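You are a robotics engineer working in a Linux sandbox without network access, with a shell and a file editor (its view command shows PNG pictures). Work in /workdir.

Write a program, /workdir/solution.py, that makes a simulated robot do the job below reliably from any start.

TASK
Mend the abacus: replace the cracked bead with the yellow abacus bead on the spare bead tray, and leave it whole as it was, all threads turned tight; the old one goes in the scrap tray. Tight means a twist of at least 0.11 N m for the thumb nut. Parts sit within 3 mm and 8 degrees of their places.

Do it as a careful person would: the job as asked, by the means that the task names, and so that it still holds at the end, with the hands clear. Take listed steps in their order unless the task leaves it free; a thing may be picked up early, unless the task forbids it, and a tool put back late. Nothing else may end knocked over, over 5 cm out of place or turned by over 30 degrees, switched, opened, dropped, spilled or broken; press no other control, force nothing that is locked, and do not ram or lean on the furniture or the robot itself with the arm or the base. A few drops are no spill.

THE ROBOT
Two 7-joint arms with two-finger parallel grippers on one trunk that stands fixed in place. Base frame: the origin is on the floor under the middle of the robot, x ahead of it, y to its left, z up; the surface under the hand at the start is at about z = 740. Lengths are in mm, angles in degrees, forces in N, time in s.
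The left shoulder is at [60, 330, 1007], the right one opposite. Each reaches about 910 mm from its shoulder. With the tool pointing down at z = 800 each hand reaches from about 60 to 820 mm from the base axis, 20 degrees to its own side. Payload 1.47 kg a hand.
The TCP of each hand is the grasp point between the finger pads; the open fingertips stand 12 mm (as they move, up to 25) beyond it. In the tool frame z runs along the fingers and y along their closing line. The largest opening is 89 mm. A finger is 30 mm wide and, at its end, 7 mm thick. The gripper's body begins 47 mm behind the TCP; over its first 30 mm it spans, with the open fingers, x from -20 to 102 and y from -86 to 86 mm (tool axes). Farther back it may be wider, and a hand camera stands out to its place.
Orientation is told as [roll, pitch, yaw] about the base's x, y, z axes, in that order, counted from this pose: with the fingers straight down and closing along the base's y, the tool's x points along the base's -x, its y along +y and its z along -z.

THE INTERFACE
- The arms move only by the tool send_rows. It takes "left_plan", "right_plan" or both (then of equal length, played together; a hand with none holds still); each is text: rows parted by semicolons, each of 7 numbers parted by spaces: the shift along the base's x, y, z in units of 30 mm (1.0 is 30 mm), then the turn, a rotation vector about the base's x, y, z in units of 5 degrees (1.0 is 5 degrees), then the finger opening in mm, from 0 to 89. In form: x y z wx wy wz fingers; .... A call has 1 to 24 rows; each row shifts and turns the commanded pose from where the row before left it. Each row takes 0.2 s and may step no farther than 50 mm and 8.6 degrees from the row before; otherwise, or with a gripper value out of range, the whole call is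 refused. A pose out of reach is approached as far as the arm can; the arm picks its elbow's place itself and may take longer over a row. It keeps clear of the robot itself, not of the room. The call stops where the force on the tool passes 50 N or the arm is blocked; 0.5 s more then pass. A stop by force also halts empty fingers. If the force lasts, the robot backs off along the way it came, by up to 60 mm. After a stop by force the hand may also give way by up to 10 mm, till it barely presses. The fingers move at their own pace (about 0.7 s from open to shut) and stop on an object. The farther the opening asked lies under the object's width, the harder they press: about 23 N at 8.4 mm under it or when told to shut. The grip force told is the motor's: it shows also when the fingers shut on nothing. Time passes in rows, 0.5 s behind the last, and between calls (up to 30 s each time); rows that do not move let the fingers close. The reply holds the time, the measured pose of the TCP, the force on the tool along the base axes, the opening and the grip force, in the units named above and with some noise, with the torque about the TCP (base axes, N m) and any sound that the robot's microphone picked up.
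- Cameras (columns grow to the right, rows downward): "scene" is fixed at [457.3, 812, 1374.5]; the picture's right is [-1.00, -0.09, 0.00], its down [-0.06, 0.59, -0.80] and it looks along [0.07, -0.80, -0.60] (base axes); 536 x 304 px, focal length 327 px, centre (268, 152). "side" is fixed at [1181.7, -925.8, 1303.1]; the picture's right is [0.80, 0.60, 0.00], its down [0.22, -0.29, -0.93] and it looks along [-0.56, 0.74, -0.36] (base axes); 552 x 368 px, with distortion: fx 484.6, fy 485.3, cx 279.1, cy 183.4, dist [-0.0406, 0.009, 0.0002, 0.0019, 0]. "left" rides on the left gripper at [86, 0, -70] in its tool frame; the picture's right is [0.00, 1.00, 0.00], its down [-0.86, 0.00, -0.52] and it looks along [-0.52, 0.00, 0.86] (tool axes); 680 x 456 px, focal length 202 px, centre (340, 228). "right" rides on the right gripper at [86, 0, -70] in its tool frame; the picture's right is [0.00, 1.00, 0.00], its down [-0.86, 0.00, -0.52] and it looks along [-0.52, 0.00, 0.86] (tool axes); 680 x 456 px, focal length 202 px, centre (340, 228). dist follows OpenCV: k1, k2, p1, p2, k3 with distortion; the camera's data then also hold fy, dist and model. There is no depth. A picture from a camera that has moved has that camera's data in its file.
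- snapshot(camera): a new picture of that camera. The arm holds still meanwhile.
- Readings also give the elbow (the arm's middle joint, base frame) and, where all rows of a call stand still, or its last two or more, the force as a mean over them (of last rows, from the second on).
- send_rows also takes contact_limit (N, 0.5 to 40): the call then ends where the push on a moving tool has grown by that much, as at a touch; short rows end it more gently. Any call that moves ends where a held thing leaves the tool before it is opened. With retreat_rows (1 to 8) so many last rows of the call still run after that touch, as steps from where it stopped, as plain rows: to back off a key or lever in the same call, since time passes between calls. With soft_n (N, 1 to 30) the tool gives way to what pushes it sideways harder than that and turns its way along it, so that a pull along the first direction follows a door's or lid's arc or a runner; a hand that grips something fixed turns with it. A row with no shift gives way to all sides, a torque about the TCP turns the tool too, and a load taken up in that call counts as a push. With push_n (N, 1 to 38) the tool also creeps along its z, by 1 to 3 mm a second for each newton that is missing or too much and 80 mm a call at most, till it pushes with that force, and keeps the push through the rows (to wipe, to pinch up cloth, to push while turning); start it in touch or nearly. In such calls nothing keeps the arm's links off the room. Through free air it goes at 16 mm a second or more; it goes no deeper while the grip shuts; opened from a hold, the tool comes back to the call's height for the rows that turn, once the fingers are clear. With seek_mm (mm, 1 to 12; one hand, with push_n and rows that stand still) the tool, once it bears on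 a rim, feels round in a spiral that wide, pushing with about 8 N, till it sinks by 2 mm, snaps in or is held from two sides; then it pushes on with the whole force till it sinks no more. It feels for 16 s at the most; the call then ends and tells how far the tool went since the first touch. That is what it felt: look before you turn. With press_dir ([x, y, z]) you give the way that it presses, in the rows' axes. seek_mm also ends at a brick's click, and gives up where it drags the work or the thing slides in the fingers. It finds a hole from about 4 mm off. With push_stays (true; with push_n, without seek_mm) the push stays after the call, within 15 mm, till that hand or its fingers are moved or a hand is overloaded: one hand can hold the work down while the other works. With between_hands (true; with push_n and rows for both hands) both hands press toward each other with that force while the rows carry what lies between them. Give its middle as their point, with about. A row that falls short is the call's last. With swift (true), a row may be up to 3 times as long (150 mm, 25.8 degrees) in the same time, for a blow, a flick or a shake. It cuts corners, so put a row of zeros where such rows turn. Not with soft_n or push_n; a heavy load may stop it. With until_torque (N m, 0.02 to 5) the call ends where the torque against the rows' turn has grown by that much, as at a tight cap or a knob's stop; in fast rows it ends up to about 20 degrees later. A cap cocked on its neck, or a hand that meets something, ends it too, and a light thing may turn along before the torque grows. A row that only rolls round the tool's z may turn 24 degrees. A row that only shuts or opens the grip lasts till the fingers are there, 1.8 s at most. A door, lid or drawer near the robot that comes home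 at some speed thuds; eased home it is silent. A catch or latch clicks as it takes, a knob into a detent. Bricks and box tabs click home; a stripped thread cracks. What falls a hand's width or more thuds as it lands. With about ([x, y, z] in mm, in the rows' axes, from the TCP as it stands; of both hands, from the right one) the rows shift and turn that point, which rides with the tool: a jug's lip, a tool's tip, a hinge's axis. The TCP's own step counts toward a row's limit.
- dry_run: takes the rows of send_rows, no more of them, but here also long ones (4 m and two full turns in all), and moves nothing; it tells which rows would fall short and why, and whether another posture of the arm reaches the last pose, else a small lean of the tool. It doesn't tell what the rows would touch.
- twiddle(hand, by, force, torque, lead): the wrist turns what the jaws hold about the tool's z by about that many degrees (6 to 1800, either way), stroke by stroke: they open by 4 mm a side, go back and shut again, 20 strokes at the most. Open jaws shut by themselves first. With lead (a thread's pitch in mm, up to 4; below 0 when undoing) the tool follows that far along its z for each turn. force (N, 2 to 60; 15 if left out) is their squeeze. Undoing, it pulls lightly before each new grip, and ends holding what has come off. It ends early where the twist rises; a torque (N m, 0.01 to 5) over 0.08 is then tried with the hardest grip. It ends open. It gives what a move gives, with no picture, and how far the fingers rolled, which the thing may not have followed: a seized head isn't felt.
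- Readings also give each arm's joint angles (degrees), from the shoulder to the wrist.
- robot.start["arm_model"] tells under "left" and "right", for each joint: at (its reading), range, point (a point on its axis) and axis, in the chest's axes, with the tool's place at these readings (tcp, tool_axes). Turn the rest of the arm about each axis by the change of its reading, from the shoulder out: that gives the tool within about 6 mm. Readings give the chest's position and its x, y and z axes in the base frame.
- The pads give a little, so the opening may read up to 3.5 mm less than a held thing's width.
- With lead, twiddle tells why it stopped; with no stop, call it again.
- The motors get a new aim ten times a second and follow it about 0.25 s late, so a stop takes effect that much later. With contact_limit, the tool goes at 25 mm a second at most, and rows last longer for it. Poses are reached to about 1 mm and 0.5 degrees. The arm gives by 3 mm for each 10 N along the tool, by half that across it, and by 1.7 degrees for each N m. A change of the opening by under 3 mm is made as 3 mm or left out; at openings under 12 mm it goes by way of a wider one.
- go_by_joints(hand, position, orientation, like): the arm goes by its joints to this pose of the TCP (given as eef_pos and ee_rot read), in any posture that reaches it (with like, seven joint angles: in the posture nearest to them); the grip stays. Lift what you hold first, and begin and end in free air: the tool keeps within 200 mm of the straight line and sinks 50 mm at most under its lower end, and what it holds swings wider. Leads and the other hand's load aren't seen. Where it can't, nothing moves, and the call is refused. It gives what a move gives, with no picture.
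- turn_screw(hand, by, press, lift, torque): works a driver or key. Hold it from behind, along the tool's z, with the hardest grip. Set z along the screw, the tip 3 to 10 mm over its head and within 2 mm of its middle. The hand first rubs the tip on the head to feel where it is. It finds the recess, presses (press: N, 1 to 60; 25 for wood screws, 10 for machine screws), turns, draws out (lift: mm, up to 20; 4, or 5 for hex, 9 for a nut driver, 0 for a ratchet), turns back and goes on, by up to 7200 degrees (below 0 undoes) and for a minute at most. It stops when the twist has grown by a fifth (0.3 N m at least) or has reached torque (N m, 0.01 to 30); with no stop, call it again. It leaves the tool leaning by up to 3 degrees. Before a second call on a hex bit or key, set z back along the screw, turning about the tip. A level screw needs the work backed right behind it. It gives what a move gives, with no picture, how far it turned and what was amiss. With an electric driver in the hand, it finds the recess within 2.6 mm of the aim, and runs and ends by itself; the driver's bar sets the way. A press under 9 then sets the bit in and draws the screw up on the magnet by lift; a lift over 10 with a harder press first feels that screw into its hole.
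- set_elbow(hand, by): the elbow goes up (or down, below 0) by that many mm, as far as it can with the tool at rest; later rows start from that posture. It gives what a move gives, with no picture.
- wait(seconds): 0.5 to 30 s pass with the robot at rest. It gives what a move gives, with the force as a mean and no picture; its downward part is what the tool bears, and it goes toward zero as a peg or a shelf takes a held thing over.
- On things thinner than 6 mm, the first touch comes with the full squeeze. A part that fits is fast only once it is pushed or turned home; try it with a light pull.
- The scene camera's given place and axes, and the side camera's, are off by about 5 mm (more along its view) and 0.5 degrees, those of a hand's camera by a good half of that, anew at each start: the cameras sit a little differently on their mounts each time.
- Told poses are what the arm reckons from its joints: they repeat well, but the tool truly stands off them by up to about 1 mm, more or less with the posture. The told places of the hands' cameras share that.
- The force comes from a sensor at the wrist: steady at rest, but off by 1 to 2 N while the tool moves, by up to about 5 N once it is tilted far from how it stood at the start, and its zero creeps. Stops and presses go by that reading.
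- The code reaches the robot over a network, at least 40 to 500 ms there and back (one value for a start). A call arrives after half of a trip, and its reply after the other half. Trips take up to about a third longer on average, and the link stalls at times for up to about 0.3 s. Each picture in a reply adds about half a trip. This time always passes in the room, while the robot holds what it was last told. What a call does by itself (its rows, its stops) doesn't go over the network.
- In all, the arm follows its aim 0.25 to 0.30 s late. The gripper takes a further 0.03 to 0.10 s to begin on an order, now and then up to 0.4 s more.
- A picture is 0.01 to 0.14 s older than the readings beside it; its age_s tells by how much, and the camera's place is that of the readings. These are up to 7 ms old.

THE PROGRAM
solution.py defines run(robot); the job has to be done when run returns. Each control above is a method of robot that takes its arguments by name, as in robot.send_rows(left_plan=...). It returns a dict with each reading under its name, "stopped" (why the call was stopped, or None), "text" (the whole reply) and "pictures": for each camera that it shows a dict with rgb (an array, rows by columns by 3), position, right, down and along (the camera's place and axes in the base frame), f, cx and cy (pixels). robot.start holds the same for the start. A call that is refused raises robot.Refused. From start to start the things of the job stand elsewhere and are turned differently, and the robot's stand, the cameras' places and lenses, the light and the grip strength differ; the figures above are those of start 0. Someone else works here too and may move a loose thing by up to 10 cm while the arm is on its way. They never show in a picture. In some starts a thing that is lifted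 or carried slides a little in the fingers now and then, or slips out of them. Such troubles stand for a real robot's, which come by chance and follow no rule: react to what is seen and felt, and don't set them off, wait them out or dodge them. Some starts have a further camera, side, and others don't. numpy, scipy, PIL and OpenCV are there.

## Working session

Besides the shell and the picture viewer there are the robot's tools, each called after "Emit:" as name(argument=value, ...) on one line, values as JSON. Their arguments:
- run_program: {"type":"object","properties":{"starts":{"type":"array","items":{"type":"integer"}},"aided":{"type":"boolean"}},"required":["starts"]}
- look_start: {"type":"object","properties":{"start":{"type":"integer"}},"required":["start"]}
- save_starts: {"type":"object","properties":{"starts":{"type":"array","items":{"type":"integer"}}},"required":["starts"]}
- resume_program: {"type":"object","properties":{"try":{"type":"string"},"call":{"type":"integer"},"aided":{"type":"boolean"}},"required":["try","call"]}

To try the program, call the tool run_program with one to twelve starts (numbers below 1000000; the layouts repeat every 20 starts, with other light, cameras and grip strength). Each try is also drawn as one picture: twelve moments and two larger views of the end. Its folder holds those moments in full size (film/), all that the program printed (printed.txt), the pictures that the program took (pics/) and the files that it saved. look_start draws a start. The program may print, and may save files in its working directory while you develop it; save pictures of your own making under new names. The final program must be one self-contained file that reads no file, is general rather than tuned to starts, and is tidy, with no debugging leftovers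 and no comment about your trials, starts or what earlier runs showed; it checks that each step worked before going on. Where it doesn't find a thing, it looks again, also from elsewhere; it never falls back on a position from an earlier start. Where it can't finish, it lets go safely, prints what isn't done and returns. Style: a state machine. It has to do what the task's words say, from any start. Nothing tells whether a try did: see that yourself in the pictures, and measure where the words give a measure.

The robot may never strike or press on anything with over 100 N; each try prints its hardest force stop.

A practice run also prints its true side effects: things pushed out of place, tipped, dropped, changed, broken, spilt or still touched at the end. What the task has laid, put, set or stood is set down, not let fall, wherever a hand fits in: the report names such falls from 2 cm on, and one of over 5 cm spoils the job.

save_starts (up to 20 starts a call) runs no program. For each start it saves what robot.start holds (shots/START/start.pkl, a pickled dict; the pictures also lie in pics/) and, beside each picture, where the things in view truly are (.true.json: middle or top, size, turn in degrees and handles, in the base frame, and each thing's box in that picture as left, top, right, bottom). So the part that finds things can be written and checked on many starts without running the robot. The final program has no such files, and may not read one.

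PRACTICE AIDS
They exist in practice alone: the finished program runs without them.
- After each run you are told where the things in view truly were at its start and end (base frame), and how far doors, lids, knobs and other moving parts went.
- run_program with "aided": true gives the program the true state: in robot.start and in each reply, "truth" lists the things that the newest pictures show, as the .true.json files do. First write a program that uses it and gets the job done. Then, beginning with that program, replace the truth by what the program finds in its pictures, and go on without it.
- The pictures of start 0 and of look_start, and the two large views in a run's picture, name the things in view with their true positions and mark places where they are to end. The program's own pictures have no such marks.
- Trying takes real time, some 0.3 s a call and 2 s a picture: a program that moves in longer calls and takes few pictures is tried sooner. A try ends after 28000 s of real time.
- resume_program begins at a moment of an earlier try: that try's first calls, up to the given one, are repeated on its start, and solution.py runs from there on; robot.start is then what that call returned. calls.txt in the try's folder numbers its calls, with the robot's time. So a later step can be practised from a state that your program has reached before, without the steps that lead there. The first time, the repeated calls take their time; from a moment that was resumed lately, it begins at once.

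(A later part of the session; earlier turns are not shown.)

View /workdir/v/a.png

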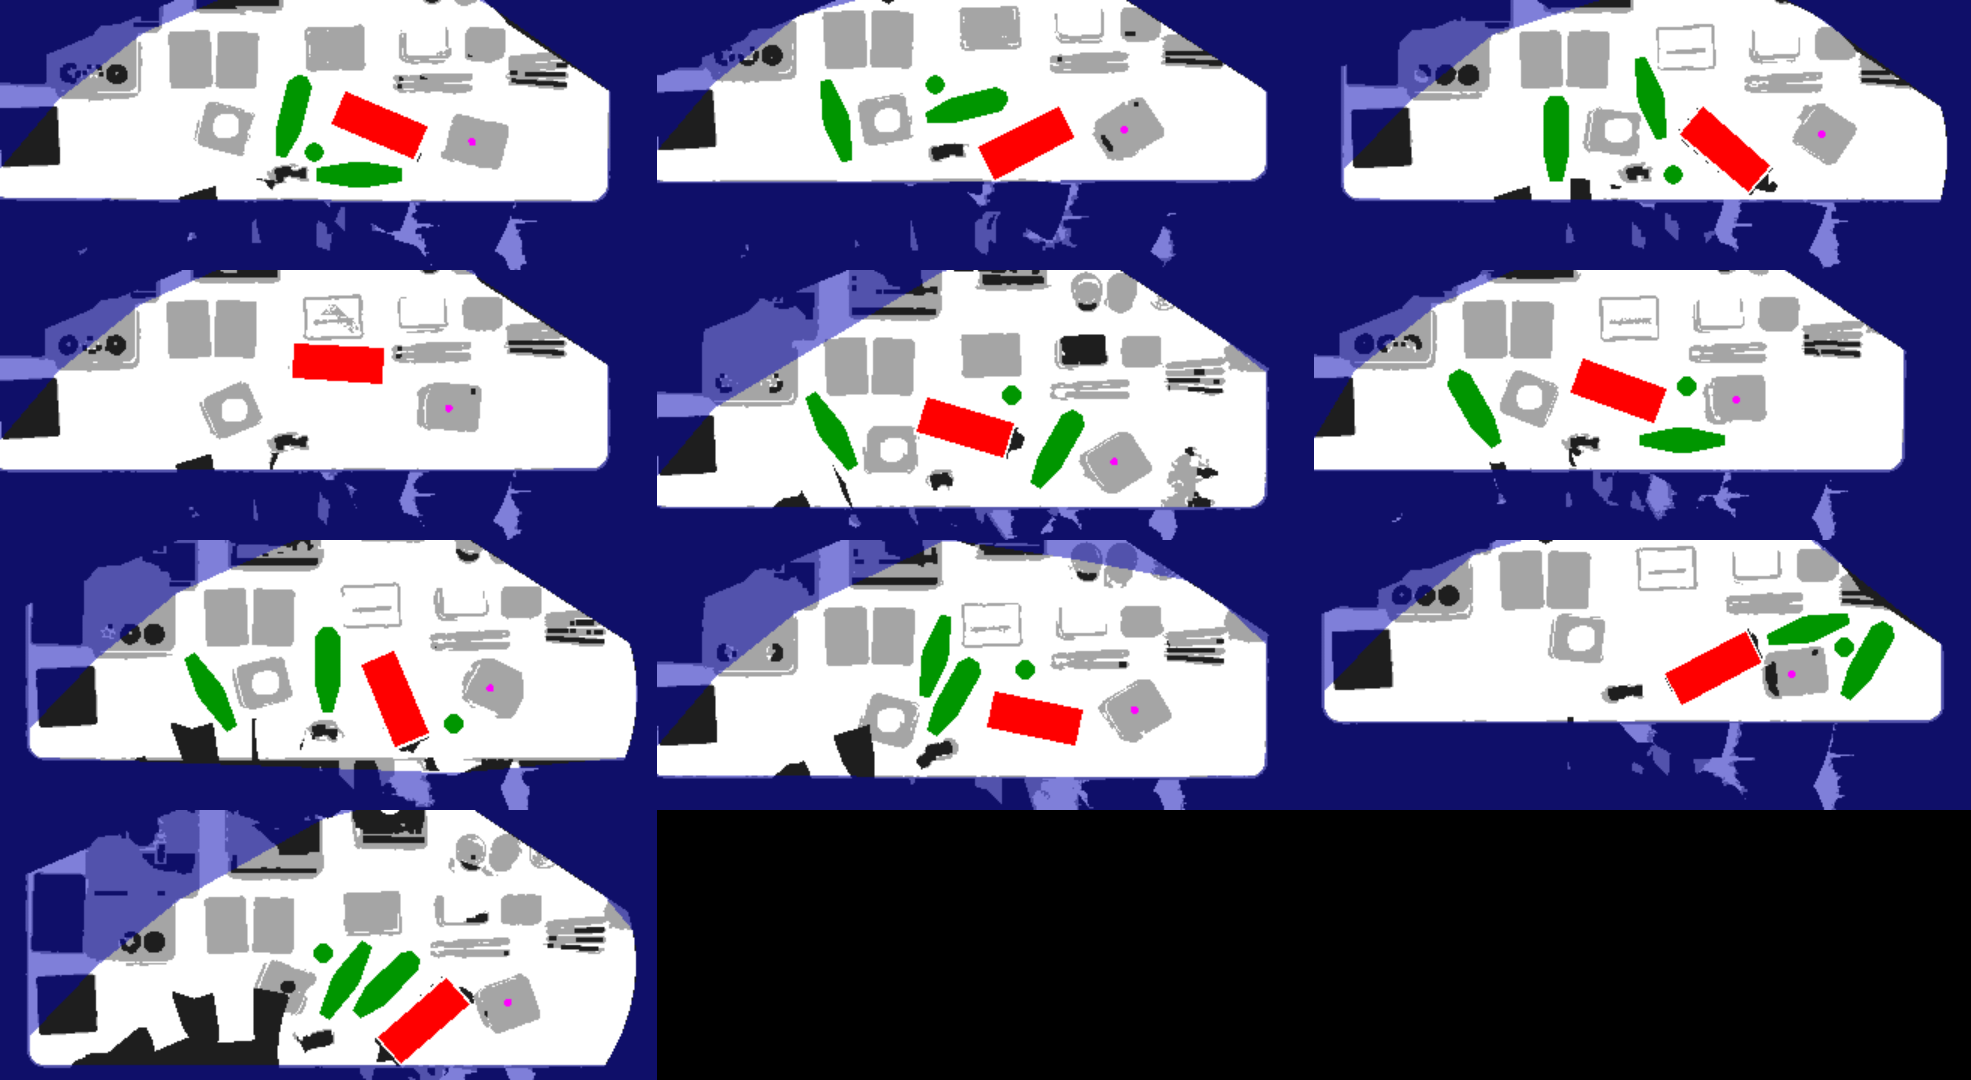

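```bash
cd /workdir && ls && wc -l src/*.py && cat mk.sh && cat src/h_job.py
```

```text
dev.py
e1.py
e2.py
e3.py
e4.py
e5.py
e6.py
e7.py
ed.py
held.py
lib0.py
m1.py
mk.sh
mont.py
ortho.py
pics
runs
shots
shots.py
solution.py
src
start0
summ.py
t1.py
t10.py
t11.py
t12.py
t13.py
t14.py
t15.py
t2.py
t3.py
t4.py
t5.py
t6.py
t7.py
t8.py
t9.py
v
x0.py
x1.py
  183 src/a_geom.py
  273 src/b_view.py
  188 src/c_find.py
  105 src/d_parts.py
  220 src/e_arm.py
  140 src/f_bench.py
   74 src/g_plan.py
  599 src/h_job.py
   62 src/z_dev.py
 1844 total
cat src/[a-y]_*.py src/z_dev.py $1 > solution.py


# ---------------------------------------------------------------- the job

class State(Enum):
    (PLAN, FIND_ABACUS, SURVEY, FETCH_CLOSER, UNSCREW, TAKE_OFF, PARK, PERCH, SCRAP, LOCATE, PICK_UP, PUT_ON,
     SCREW_DOWN, PUT_BACK, CHECK, RECOVER, GIVE_UP, DONE) = range(18)


STROKE = 2 * WRIST_RANGE
TIGHT_TWIST = 0.18
LEAST_BITE = 6.5
ATTEMPTS = 7


class Job:
    """The state machine.  Each state is the method of its name and returns the next; a Setback leads to RECOVER."""

    def __init__(self, robot):
        self.link = Link(robot)
        self.arms = [Arm(self.link, side) for side in SHOULDERS]
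        self.bench = Bench()
        self.start_views = [View(picture) for picture in robot.start['pictures'].values()]
        self.arm = self.part = None
        self.abacus_lost = True
        self.undone = 0.0          # how far the nut is turned back from its seat
        self.tight = True
        self.fetched = np.zeros(3)
        self.visits = Counter()
        self.attempt = 0           # how often the present state has been entered for the present part

    def run(self):
        state = State.PLAN
        while state is not State.DONE:
            self.visits[state, self.part] += 1
            self.attempt = self.visits[state, self.part]
            if state is not State.PLAN and self.attempt > ATTEMPTS * (3 if state is State.RECOVER else 1):
                state = State.GIVE_UP
            try:
                state = getattr(self, state.name.lower())()
            except Setback as setback:
                self.note(state, setback)
                state = State.RECOVER

    def note(self, state, setback):
        print(f'{state.name.lower()}: {setback}')
        if isinstance(setback, Slipped) and self.bench.held:
            self.lose(self.bench.held)

    # ------------------------------------------------------------ states

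    def plan(self):
        """Choose the next step from where the parts are."""
        bench = self.bench
        self.part = bench.held
        if self.abacus_lost:
            return State.FIND_ABACUS
        if self.part and bench.cracked.place is not Place.ABACUS and self.delivers(self.arm, self.part):
            return State.SCRAP if self.part is bench.cracked else State.PUT_ON
        if self.part:
            fresh = self.part in bench.reds and self.visits[State.PERCH, self.part] < 2
            return State.PERCH if fresh else State.PARK
        if bench.scrap_tray is None or bench.spare.pose is None:
            return State.SURVEY
        if bench.at(Place.UNKNOWN):
            self.part = bench.at(Place.UNKNOWN)[0]
            return State.LOCATE
        if bench.cracked.place is Place.ABACUS:
            self.part = bench.at(Place.ABACUS)[0]
            if self.part is not bench.nut:
                return State.TAKE_OFF
            return State.UNSCREW if any(map(self.serves_all, self.arms)) else State.FETCH_CLOSER
        for self.part in [bench.cracked, bench.spare] + bench.upper_parts[::-1]:
            if self.part.place is Place.TABLE:
                return State.PICK_UP
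        if not self.tight:
            return State.SCREW_DOWN
        return State.PUT_BACK if self.fetched.any() else State.CHECK

    def find_abacus(self):
        """Go and look closely wherever the abacus may be; a held bar would hide it from straight above."""
        self.take_over(self.arm or self.arms[0])
        arm = self.arm
        for rough in self.abacus_guesses():
            if self.start_views:
                arm.square_up(rough.p)
                self.start_views = None
            facing = arm.facing(rough.p)
            aside = 110 * arm.outward * towards(facing + 90) * isinstance(self.bench.held, Bar)
            if self.bench.measure_abacus(arm.look_from(at_height(rough.p + aside, 1040), facing, 15), rough):
                self.abacus_lost = False
                return State.PLAN
        raise Setback('the abacus is not to be seen')

    def survey(self):
        """Chart the table, and find the scrap tray and the spare bead."""
        for arm in self.arms:
            if self.use(arm):
                self.look_around()
            if self.bench.scrap_tray is not None and self.bench.spare.pose is not None:
                return State.PLAN
        raise Setback(f'the {"scrap tray" if self.bench.scrap_tray is None else "spare bead"} is not to be seen')

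    def fetch_closer(self):
        """Bring an abacus that stands too far off within reach."""
        ends = np.array([part.tcp(self.bench.seat(part, CLEAR_OF_RODS), 0) for part in self.bench.upper_parts])

        def cost_of(shifts):
            stretch = np.max([spare_reach(arm.side, ends + shifts[:, None]).min(axis=1) for arm in self.arms], axis=0)
            return np.where(stretch > REACH_MARGIN + 8, np.linalg.norm(shifts, axis=1), np.inf)

        shift = free_shift(self.bench, cost_of)
        if shift is None:
            raise Setback('there is no room for the abacus within reach')
        self.carry_abacus(shift)
        return State.PLAN

    def put_back(self):
        shift = free_shift(self.bench, lambda shifts: np.linalg.norm(shifts + self.fetched, axis=1))
        if shift is not None and np.linalg.norm(shift) > 5:
            self.carry_abacus(-self.fetched if np.linalg.norm(shift + self.fetched) < 8 else shift)
        self.fetched = np.zeros(3)
        return State.PLAN

    def unscrew(self):
        nut = self.bench.nut
        self.use(self.choose(self.serves_all))
        arm = self.arm
        self.keep_spots()
        self.grip_on_abacus(nut, arm.facing(self.bench.abacus.p) - WRIST_RANGE)
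        self.tight = False
        for _ in range(14):
            if arm.roll(STROKE, rise=STROKE / 360):
                raise Setback('the hand was stopped while undoing the nut')
            self.wind_nut(STROKE)
            if self.undone > 1400:
                resting = arm.aim.p
                if not arm.feel(resting + 8 * UP, 2.5, 1.5):
                    self.lift_off(nut, Pose.upright(self.bench.seat(nut), arm.heading - 90), resting)
                    return State.PLAN
                arm.drive(resting)
            self.regrip_nut(-STROKE)
        raise Setback('the nut does not come off')

    def take_off(self):
        bench, part = self.bench, self.part
        fitting = self.serves_all if part in bench.upper_parts else lambda arm: self.delivers(arm, part)
        self.use(self.choose(lambda arm: self.serves(arm, part), fitting))
        self.grip_on_abacus(part, seat_heading(bench, self.arm, part))
        part.turn = min(part.turns, key=lambda angle: abs(wrap(self.arm.heading - bench.abacus.yaw - angle)))
        self.lift_off(part, Pose.upright(bench.seat(part), self.arm.heading - 90), self.arm.pose.p)
        self.check_bite(part, bench.seat(part), Place.ABACUS)
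        return State.PLAN

    def park(self):
        """Set the held part down on free table: to keep it, or to pass it to the other arm."""
        bench, part, arm = self.bench, self.part, self.arm
        passing = bench.cracked.place is not Place.ABACUS and not self.delivers(arm, part)
        arms = [arm] + [other for other in self.arms if passing and other is not arm and self.attempt <= ATTEMPTS]
        for _ in range(4):
            if part.spot is None or not arm.reaches(part.tcp(part.spot.p, part.spot.yaw + 90) + 60 * UP,
                                                    part.spot.yaw + 90, part.tilt):
                part.spot = free_spot(bench, arms, part, bench.room(part))
            heading = arm.unwound(part.spot.yaw + 90, part.spot.p)
            self.watch(arm.look_over(part.spot.p, heading, part.tilt))
            foot, part.spot = part.spot.p, None
            if spot_clearance(part, bench.room(part), foot[None], heading)[0] > 4:
                self.set_down(part, foot, heading)
                return State.PLAN
        raise Setback(f'no free place for the {part.name} holds good')

    def perch(self):
        """Set the held red bead on the parked rail, if that can be done."""
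        bench, part, arm, rail = self.bench, self.part, self.arm, self.bench.rail
        foot = lambda: rail.pose([0, rail.stations[bench.reds.index(part)], BAR_HEIGHT])
        heading = arm.unwound(rail.pose.yaw + 90, foot())
        if abs(heading - arm.facing(foot())) < 120 and arm.reaches(part.tcp(foot(), heading) + 60 * UP):
            view = self.watch(arm.look_over(foot(), heading, 0))
            if bench.measure_lying(rail, [view], 6):
                self.set_down(part, foot(), heading)
        return State.PLAN

    def scrap(self):
        bench, part = self.bench, self.part
        self.find_scrap_tray()
        heading = self.scrap_heading(self.arm)
        if heading is None:
            return State.PLAN
        self.set_down(part, bench.scrap_tray + TRAY_FLOOR * UP, heading)
        self.check_scrap()
        return State.PLAN

    def locate(self):
        """Look for a part that is not where it was: on its seat, round the last place known, then everywhere."""
        bench, part = self.bench, self.part
        if apart(part.pose.p, bench.seat(part)) < 60 and self.seated(part):
            part.place = Place.ABACUS
            return State.PLAN
        self.arm.fingers(89)
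        for view in self.views_of(part.pose.p):
            if bench.sight(part, view, view.camera.p, 1.2 * (view.camera.p[2] - TABLE)):
                return State.PLAN
        raise Setback(f'the {part.name} is not to be seen')

    def pick_up(self):
        """Take a part from the table, with the fingers as far down as they go."""
        bench, part = self.bench, self.part

        def heading_of(arm, least=0):
            room = bench.room(part, tray=part.pose.p if part is bench.spare else None)
            return table_heading(arm, part, part.pose, room, least)

        self.use(self.choose(lambda arm: heading_of(arm) is not None,
                             lambda arm: self.attempt < 3 or heading_of(arm, 5) is not None,
                             lambda arm: self.delivers(arm, part)))
        arm = self.arm
        arm.fingers(part.opening)
        overview = arm.look_over(part.pose.p, heading_of(arm), part.tilt)
        if not bench.sight(part, overview, part.pose.p, 125):
            part.place = Place.UNKNOWN
            raise Setback(f'the {part.name} is no longer there')
        bench.chart(overview)
        heading, yaw = heading_of(arm), part.pose.yaw
        if heading is None:
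            raise Setback(f'the {part.name} lies out of reach')
        grip = lambda up: (part.tcp(part.pose.p, heading) + up * UP, heading + wrap(part.pose.yaw - yaw), part.tilt)
        arm.travel(*grip(60))
        self.look_at_lying(part, [overview, arm.look()], 8)
        arm.move(*grip(42))
        if arm.slide(grip(9)[0]):
            arm.feel(grip(-6)[0], step=2.0)
        if arm.pose.p[2] > part.level + part.shoulder + fingertip(part.width) - LEAST_BITE + part.tilt / 10:
            raise Setback(f'the fingers met something above the {part.name}')
        arm.move(arm.aim.p + (fingertip(part.width) - fingertip(part.opening) + 0.8) * UP)
        self.look_at_lying(part, [arm.look()], 3)
        arm.grasp(part.width)
        self.hold(part, Pose.upright(part.pose.p, arm.heading - 90), arm.pose.p)
        arm.move(arm.aim.p + 35 * UP, step=12)
        self.check_bite(part, part.pose.p, Place.TABLE)
        return State.PLAN

    def put_on(self):
        """Thread the held part onto its rods and let go of it on its seat."""
        bench, part, arm = self.bench, self.part, self.arm
        is_nut = part is bench.nut
        heading = arm.facing(bench.abacus.p) + WRIST_RANGE if is_nut else seat_heading(bench, arm, part)
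        yaw = bench.abacus.yaw
        over_seat = lambda height: tool_for(part, bench.seat(part, height), heading + wrap(bench.abacus.yaw - yaw))
        point, heading_now, tilt = over_seat(CLEAR_OF_RODS + 10)
        nearer_side = heading_now + np.copysign(90, wrap(heading_now - arm.facing(point)))
        aside = -60 * towards(heading_now) if part.tilt else 45 * towards(nearer_side)
        self.look_at_abacus(arm.look_from(point + aside, heading_now, tilt))
        arm.move(*over_seat(CLEAR_OF_RODS - 2))
        (bench.measure_held if isinstance(part, Bar) else self.look_at_abacus)(arm.look())
        miss = self.trial_offset(heading)
        point, heading_now, tilt = over_seat(CLEAR_OF_RODS - 3)
        arm.move(point + miss, heading_now, tilt)
        self.lower_onto(part, over_seat(part.seat[2])[0] + miss)
        if is_nut:
            arm.roll(-STROKE, push_n=3)
            self.wind_nut(-STROKE)
        self.let_go(part, Place.ABACUS)
        if not self.seated(part):
            self.lose(part, bench.seat(part))
            raise Setback(f'the {part.name} is not on its seat')
        return State.PLAN

    def screw_down(self):
        nut = self.bench.nut
        self.use(self.choose(lambda arm: self.serves(arm, nut)))
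        arm = self.arm
        self.grip_on_abacus(nut, arm.facing(self.bench.abacus.p) + WRIST_RANGE)
        for _ in range(14):
            heading = arm.heading
            stopped = arm.roll(-STROKE, step=23.9 if self.undone > 2.5 * STROKE else 12.5, push_n=3, until_torque=0.06)
            self.wind_nut(arm.heading - heading)
            if stopped and self.tighten():
                self.wind_nut(-self.undone)
                self.let_go(nut, Place.ABACUS)
                self.tight = self.seated(nut, within=1.6)
                if not self.tight:
                    raise Setback('the nut binds above the rail')
                return State.PLAN
            self.regrip_nut(arm.facing(arm.aim.p) + WRIST_RANGE - arm.heading)
        raise Setback('the nut does not get tight')

    def check(self):
        """Look the finished work over, then clear the hands away."""
        self.part = self.bench.cracked
        self.check_scrap()
        self.arm.rest()
        print('The abacus is mended: the spare bead is on, the nut is tight and the cracked bead is in the scrap tray.')
        return State.DONE

    def recover(self):
        """Get the hand out of whatever it was doing."""
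        arm = self.arm
        if not self.bench.held and arm.grip == 0:
            arm.fingers(self.part.seat_opening if self.part else 45)
        arm.aim = arm.pose
        top = TABLE + CLEAR_OF_RODS + 32
        if arm.aim.p[2] < top - 3 and not arm.slide(arm.within_reach(at_height(arm.aim.p, top), arm.heading, arm.tilt)):
            if self.bench.held and apart(arm.aim.p, self.bench.seat(self.bench.held)) < 25:
                self.let_go(self.bench.held, Place.ABACUS)
            raise Setback('the hand does not come free')
        arm.rise()
        return State.PLAN

    def give_up(self):
        bench = self.bench
        for step in (self.recover, self.set_load_down, self.recover):
            try:
                step()
            except Setback as setback:
                self.note(State.GIVE_UP, setback)
        wanted = {part: Place.SCRAP_TRAY if part is bench.cracked else Place.ABACUS for part in bench.parts}
        left = [f'the {part.name} is not in its place' for part in bench.parts if part.place is not wanted[part]]
        print('Not done:', '; '.join(left + ['the nut is not tight'] * (not self.tight)) or 'the last check')
        return State.DONE

    # ------------------------------------------------------------ which arm

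    def serves(self, arm, part):
        return seat_heading(self.bench, arm, part) is not None

    def serves_all(self, arm):
        return all(self.serves(arm, part) for part in self.bench.upper_parts)

    def scrap_heading(self, arm):
        bench = self.bench
        room = bench.room(bench.cracked, bench.scrap_tray)
        return table_heading(arm, bench.cracked, Pose(bench.scrap_tray), room, least=3)

    def delivers(self, arm, part):
        return self.scrap_heading(arm) is not None if part is self.bench.cracked else self.serves(arm, part)

    def choose(self, *needs):
        """The arm that meets the needs, the first of which is a must; the one at work if both do."""
        arm = min(self.arms, key=lambda arm: [not need(arm) for need in needs] + [arm is not self.arm])
        if not needs[0](arm):
            raise Setback('neither arm reaches there')
        return arm

    def take_over(self, arm):
        """Make that arm the one at work, with the other out of its way."""
        if arm is not self.arm:
            next(other for other in self.arms if other is not arm).rest()
            self.arm = arm
            if self.bench.abacus is not None:
                arm.square_up(self.bench.abacus.p)

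    def use(self, arm):
        """Put that arm to work; the first time, its camera is calibrated and it looks round.  Tells if it was ready."""
        self.take_over(arm)
        ready = arm.calibrated
        if not ready:
            self.calibrate_camera()
            self.look_around()
        return ready

    # ------------------------------------------------------------ looking

    def calibrate_camera(self):
        arm, bench = self.arm, self.bench
        place, facing = bench.abacus.p, arm.facing(bench.abacus.p)
        views = [arm.look_from(at_height(place, 1040), facing, 15)]
        self.abacus_lost = not bench.measure_abacus(views[0], bench.abacus)
        if self.abacus_lost:
            raise Setback('the abacus has moved')
        views += [arm.look_from(at_height(place, z), facing + swing, tilt)
                  for swing, z, tilt in ((-125, 1000, 0), (-45, 985, 35), (45, 985, 0), (125, 1000, 0))]
        found = calibrate(views, bench.abacus_shape(), bench.abacus)
        if found is None:
            raise Setback('the views of the abacus do not agree')
        (arm.mount, bench.abacus), arm.calibrated = found, True
        for view in views:
            self.take_in(view)

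    def look_around(self):
        self.arm.fingers(50)
        for view in self.arm.look_around():
            self.take_in(view)

    def take_in(self, view):
        bench = self.bench
        if bench.spare.pose is None:
            bench.sight(bench.spare, view, view.camera.p, 1.1 * (view.camera.p[2] - TABLE))
        bench.sight_scrap_tray(view)
        bench.chart(view)

    def abacus_guesses(self):
        """Where it last stood, then what searches of wide views suggest."""
        scene = lambda: View(self.link.call('snapshot', camera='scene')['pictures']['scene'])
        if self.bench.abacus is not None:
            yield self.bench.abacus
        if self.start_views:
            yield from search_abacus(self.start_views)[:2]
        yield from search_abacus([scene(), self.arm.look()])[:2]
        for view in self.arm.look_around():
            yield from search_abacus([scene(), view])[:2]

    def views_of(self, point):
        """Views of a place from several sides, then of the whole table."""
        for swing in (0, -80, 80):
            yield self.arm.look_over(point, self.arm.facing(point) + swing, 20)
        for arm in [self.arm] if self.bench.held else sorted(self.arms, key=lambda arm: arm is not self.arm):
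            self.use(arm)
            yield from arm.look_around()

    def watch(self, view):
        self.bench.measure_held(view)
        self.bench.chart(view)
        return view

    def look_at_abacus(self, view):
        self.bench.measure_held(view)
        self.abacus_lost = not self.bench.measure_abacus(view)
        if self.abacus_lost:
            raise Setback('the abacus has moved')
        return view

    def look_at_lying(self, part, views, reach):
        if not self.bench.measure_lying(part, views, reach):
            raise Setback(f'the {part.name} has moved')

    def seated(self, part, within=3.0):
        """Whether the part is seen on its seat, from here or from another side."""
        arm, bench = self.arm, self.bench
        foot, heading, tilt = bench.seat(part), arm.heading, arm.tilt
        for swing, lean in ((heading - arm.facing(foot), tilt), (0, 30), (-50, 30), (50, 30)):
            heading = arm.facing(foot) + swing
            view = self.look_at_abacus(arm.look_from(at_height(foot, TRAVEL) - 2 * lean * towards(heading), heading, lean))
            height = bench.height_over_seat(part, view)
            if height is not None and height <= within:
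                return True
        return False

    def find_scrap_tray(self):
        bench = self.bench
        for view in self.views_of(bench.scrap_tray):
            bench.measure_held(view)
            if bench.sight_scrap_tray(view):
                bench.chart(view)
                return view
        raise Setback('the scrap tray is not to be seen')

    def check_scrap(self):
        bench, part = self.bench, self.bench.cracked
        view = self.find_scrap_tray()
        if not bench.sight(part, view, bench.scrap_tray, 125):
            part.place = Place.UNKNOWN
            raise Setback('the cracked bead is not to be seen in the scrap tray')
        if apart(part.pose.p, bench.scrap_tray) > 55:
            raise Setback('the cracked bead lies beside the scrap tray')
        part.place = Place.SCRAP_TRAY

    # ------------------------------------------------------------ handling

    def keep_spots(self):
        """Share the free table out among the parts before any comes off, the long ones first."""
        bench = self.bench
        for part in (bench.rail, bench.beam, bench.nut):
            if part.spot is None and part.place is Place.ABACUS:
                part.spot = free_spot(bench, [self.arm], part, bench.room(part))

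    def grip_on_abacus(self, part, heading):
        arm, bench = self.arm, self.bench
        arm.fingers(part.seat_opening)
        yaw = bench.abacus.yaw
        grip = lambda height: (part.tcp(bench.seat(part, height), heading), heading + wrap(bench.abacus.yaw - yaw), part.tilt)
        above = max(CLEAR_OF_RODS, part.seat[2] + 25)
        self.look_at_abacus(arm.look_from(grip(above + 20)[0] - 2 * part.tilt * towards(heading), heading, part.tilt))
        near = min(above, part.seat[2] + 45)
        arm.move(arm.within_reach(*grip(above)), *grip(above)[1:])
        if near < above and arm.feel(grip(near)[0]):
            raise Setback(f'the hand met something above the {part.name}')
        self.look_at_abacus(arm.look())
        arm.move(arm.within_reach(*grip(near - 2)), *grip(near)[1:])
        if not arm.slide(grip(None)[0]) and arm.pose.p[2] > grip(None)[0][2] + 2:
            raise Setback(f'the fingers met something above the {part.name}')
        self.look_at_abacus(arm.look())
        arm.grasp(part.width)

    def hold(self, part, pose, tcp):
        """Note the part as held; it stood at pose when the TCP was at that point."""
        part.in_hand, part.place = Pose(tcp, self.arm.pose.R).inverse() * pose, Place.HAND
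        part.in_hand.p[1] = 0.0

    def lose(self, part, point=None):
        pose = self.arm.pose * part.in_hand
        part.pose, part.place = Pose.upright(at_height(pose.p if point is None else point, TABLE), pose.yaw), Place.UNKNOWN

    def lift_off(self, part, pose, tcp):
        self.hold(part, pose, tcp)
        if not self.arm.slide(at_height(self.arm.aim.p, tcp[2] + CLEAR_OF_RODS - part.seat[2])):
            raise Setback(f'the {part.name} sticks on its rods')

    def check_bite(self, part, foot, place):
        """Look at the part just lifted from there; if it has slid far down the fingers, put it back."""
        self.bench.measure_held(self.arm.look())
        if part.bite < LEAST_BITE and self.attempt < 4:
            self.lower_onto(part, at_height(self.arm.aim.p, tool_for(part, foot, self.arm.heading)[0][2]))
            self.let_go(part, place)
            raise Setback(f'the {part.name} slid in the fingers')

    def let_go(self, part, place):
        arm = self.arm
        pose = arm.pose * part.in_hand
        part.pose, part.place = Pose.upright(pose.p, pose.yaw), place
        arm.fingers(part.seat_opening if place is Place.ABACUS else part.opening)
        if not arm.slide(arm.aim.p + 22 * UP):
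            raise Setback(f'the fingers do not come free of the {part.name}')
        arm.rise(TABLE + CLEAR_OF_RODS + 30)

    def set_down(self, part, foot, heading):
        arm = self.arm
        point, heading, tilt = tool_for(part, foot, heading)
        arm.travel(point + 45 * UP, heading, tilt)
        if not arm.slide(at_height(point, max(point[2], TABLE + fingertip(part.width)) + 9)):
            raise Setback(f'something is in the way of the {part.name}')
        if not arm.feel(point - 14 * UP, step=2.5):
            raise Setback(f'the {part.name} did not touch down')
        self.let_go(part, Place.TABLE)
        part.pose.p[2] = foot[2]

    def set_load_down(self):
        self.part = self.bench.held
        if self.part:
            self.park()

    def trial_offset(self, heading):
        """After a miss, the next try is made a little to one side."""
        along, across = [(0, -2), (0, 0), (0, 0), (2, 0), (-2, 0), (0, 2)][self.attempt % 6]
        return along * towards(heading) + across * towards(heading + 90)

    def lower_onto(self, part, seat):
        """Lower the held part till it rests with the TCP at about that point, slowly past the tips of the rods."""
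        arm = self.arm
        entered = max(seat[2] + 4, seat[2] - part.seat[2] + RAIL_SEAT)
        for height, step in ((entered, 2.0), (seat[2] + 4, 4.5)):
            if height < arm.aim.p[2] - 1.5 and not arm.slide(at_height(seat, height), step):
                break
        else:
            if not arm.feel(seat - 8 * UP, step=1.5):
                raise Setback(f'the {part.name} did not come to rest')
        if arm.pose.p[2] > seat[2] + (3 if part is self.bench.nut else 6):
            raise Setback(f'the {part.name} stopped {arm.pose.p[2] - seat[2]:.0f} mm short')

    def wind_nut(self, angle):
        self.undone = max(self.undone + angle, 0.0)
        self.bench.nut.seat[2] = NUT_SEAT + min(self.undone / 360, THREAD_LENGTH)

    def regrip_nut(self, angle):
        """Open, turn the empty hand, and grip the nut again at its present height."""
        arm, nut = self.arm, self.bench.nut
        arm.fingers(nut.width + 11)
        if arm.roll(angle, rise=self.bench.seat(nut)[2] + nut.grip_height + 1 - arm.pose.p[2]):
            raise Setback('the open fingers met something at the nut')
        zero = arm.read('wrist_torque')[2]
        arm.grasp(nut.width)
        return zero

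    def tighten(self):
        """Turn the seated nut on in small steps; tells whether the twist reached and held its mark."""
        arm = self.arm
        zero = self.regrip_nut(30 * round((arm.facing(arm.aim.p) + 30 - arm.heading) / 30) or 30)
        twist = lambda: arm.read('wrist_torque')[2] - zero
        for _ in range(16):
            arm.roll(-2.0, push_n=5)
            if twist() > TIGHT_TWIST:
                self.link.call('wait', seconds=0.5)
                if twist() > TIGHT_TWIST - 0.03:
                    return True
        return False

    def carry_abacus(self, shift):
        """Lift the whole abacus a little by its nut and set it down shifted."""
        bench, handle = self.bench, LowBead('thumb nut', nut_shape(), 'black', 0, NUT_SEAT + 12)
        handle.width, handle.seat_opening = Nut.width, Nut.opening
        places = [bench.seat(handle, CLEAR_OF_RODS + 30) + offset for offset in (0, shift)]
        self.use(self.choose(lambda arm: all(arm.reaches(place, arm.facing(place), handle.tilt) for place in places)))
        arm = self.arm
        self.grip_on_abacus(handle, arm.facing(bench.abacus.p))
        start, before = arm.aim.p, bench.abacus
        try:
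            arm.move(start + 8 * UP, step=3)
            if arm.feel(start + shift + 8 * UP, limit=4):
                raise Setback('the abacus met something')
            arm.feel(start + shift - 1.5 * UP, limit=6, step=1.5)
        finally:
            bench.abacus = before.shifted(at_height(arm.pose.p - start, 0))
            self.fetched = self.fetched + bench.abacus.p - before.p
        arm.fingers(handle.seat_opening)
        arm.slide(arm.aim.p + 25 * UP)
        self.look_at_abacus(arm.look())


def run(robot):
    Job(robot).run()
```

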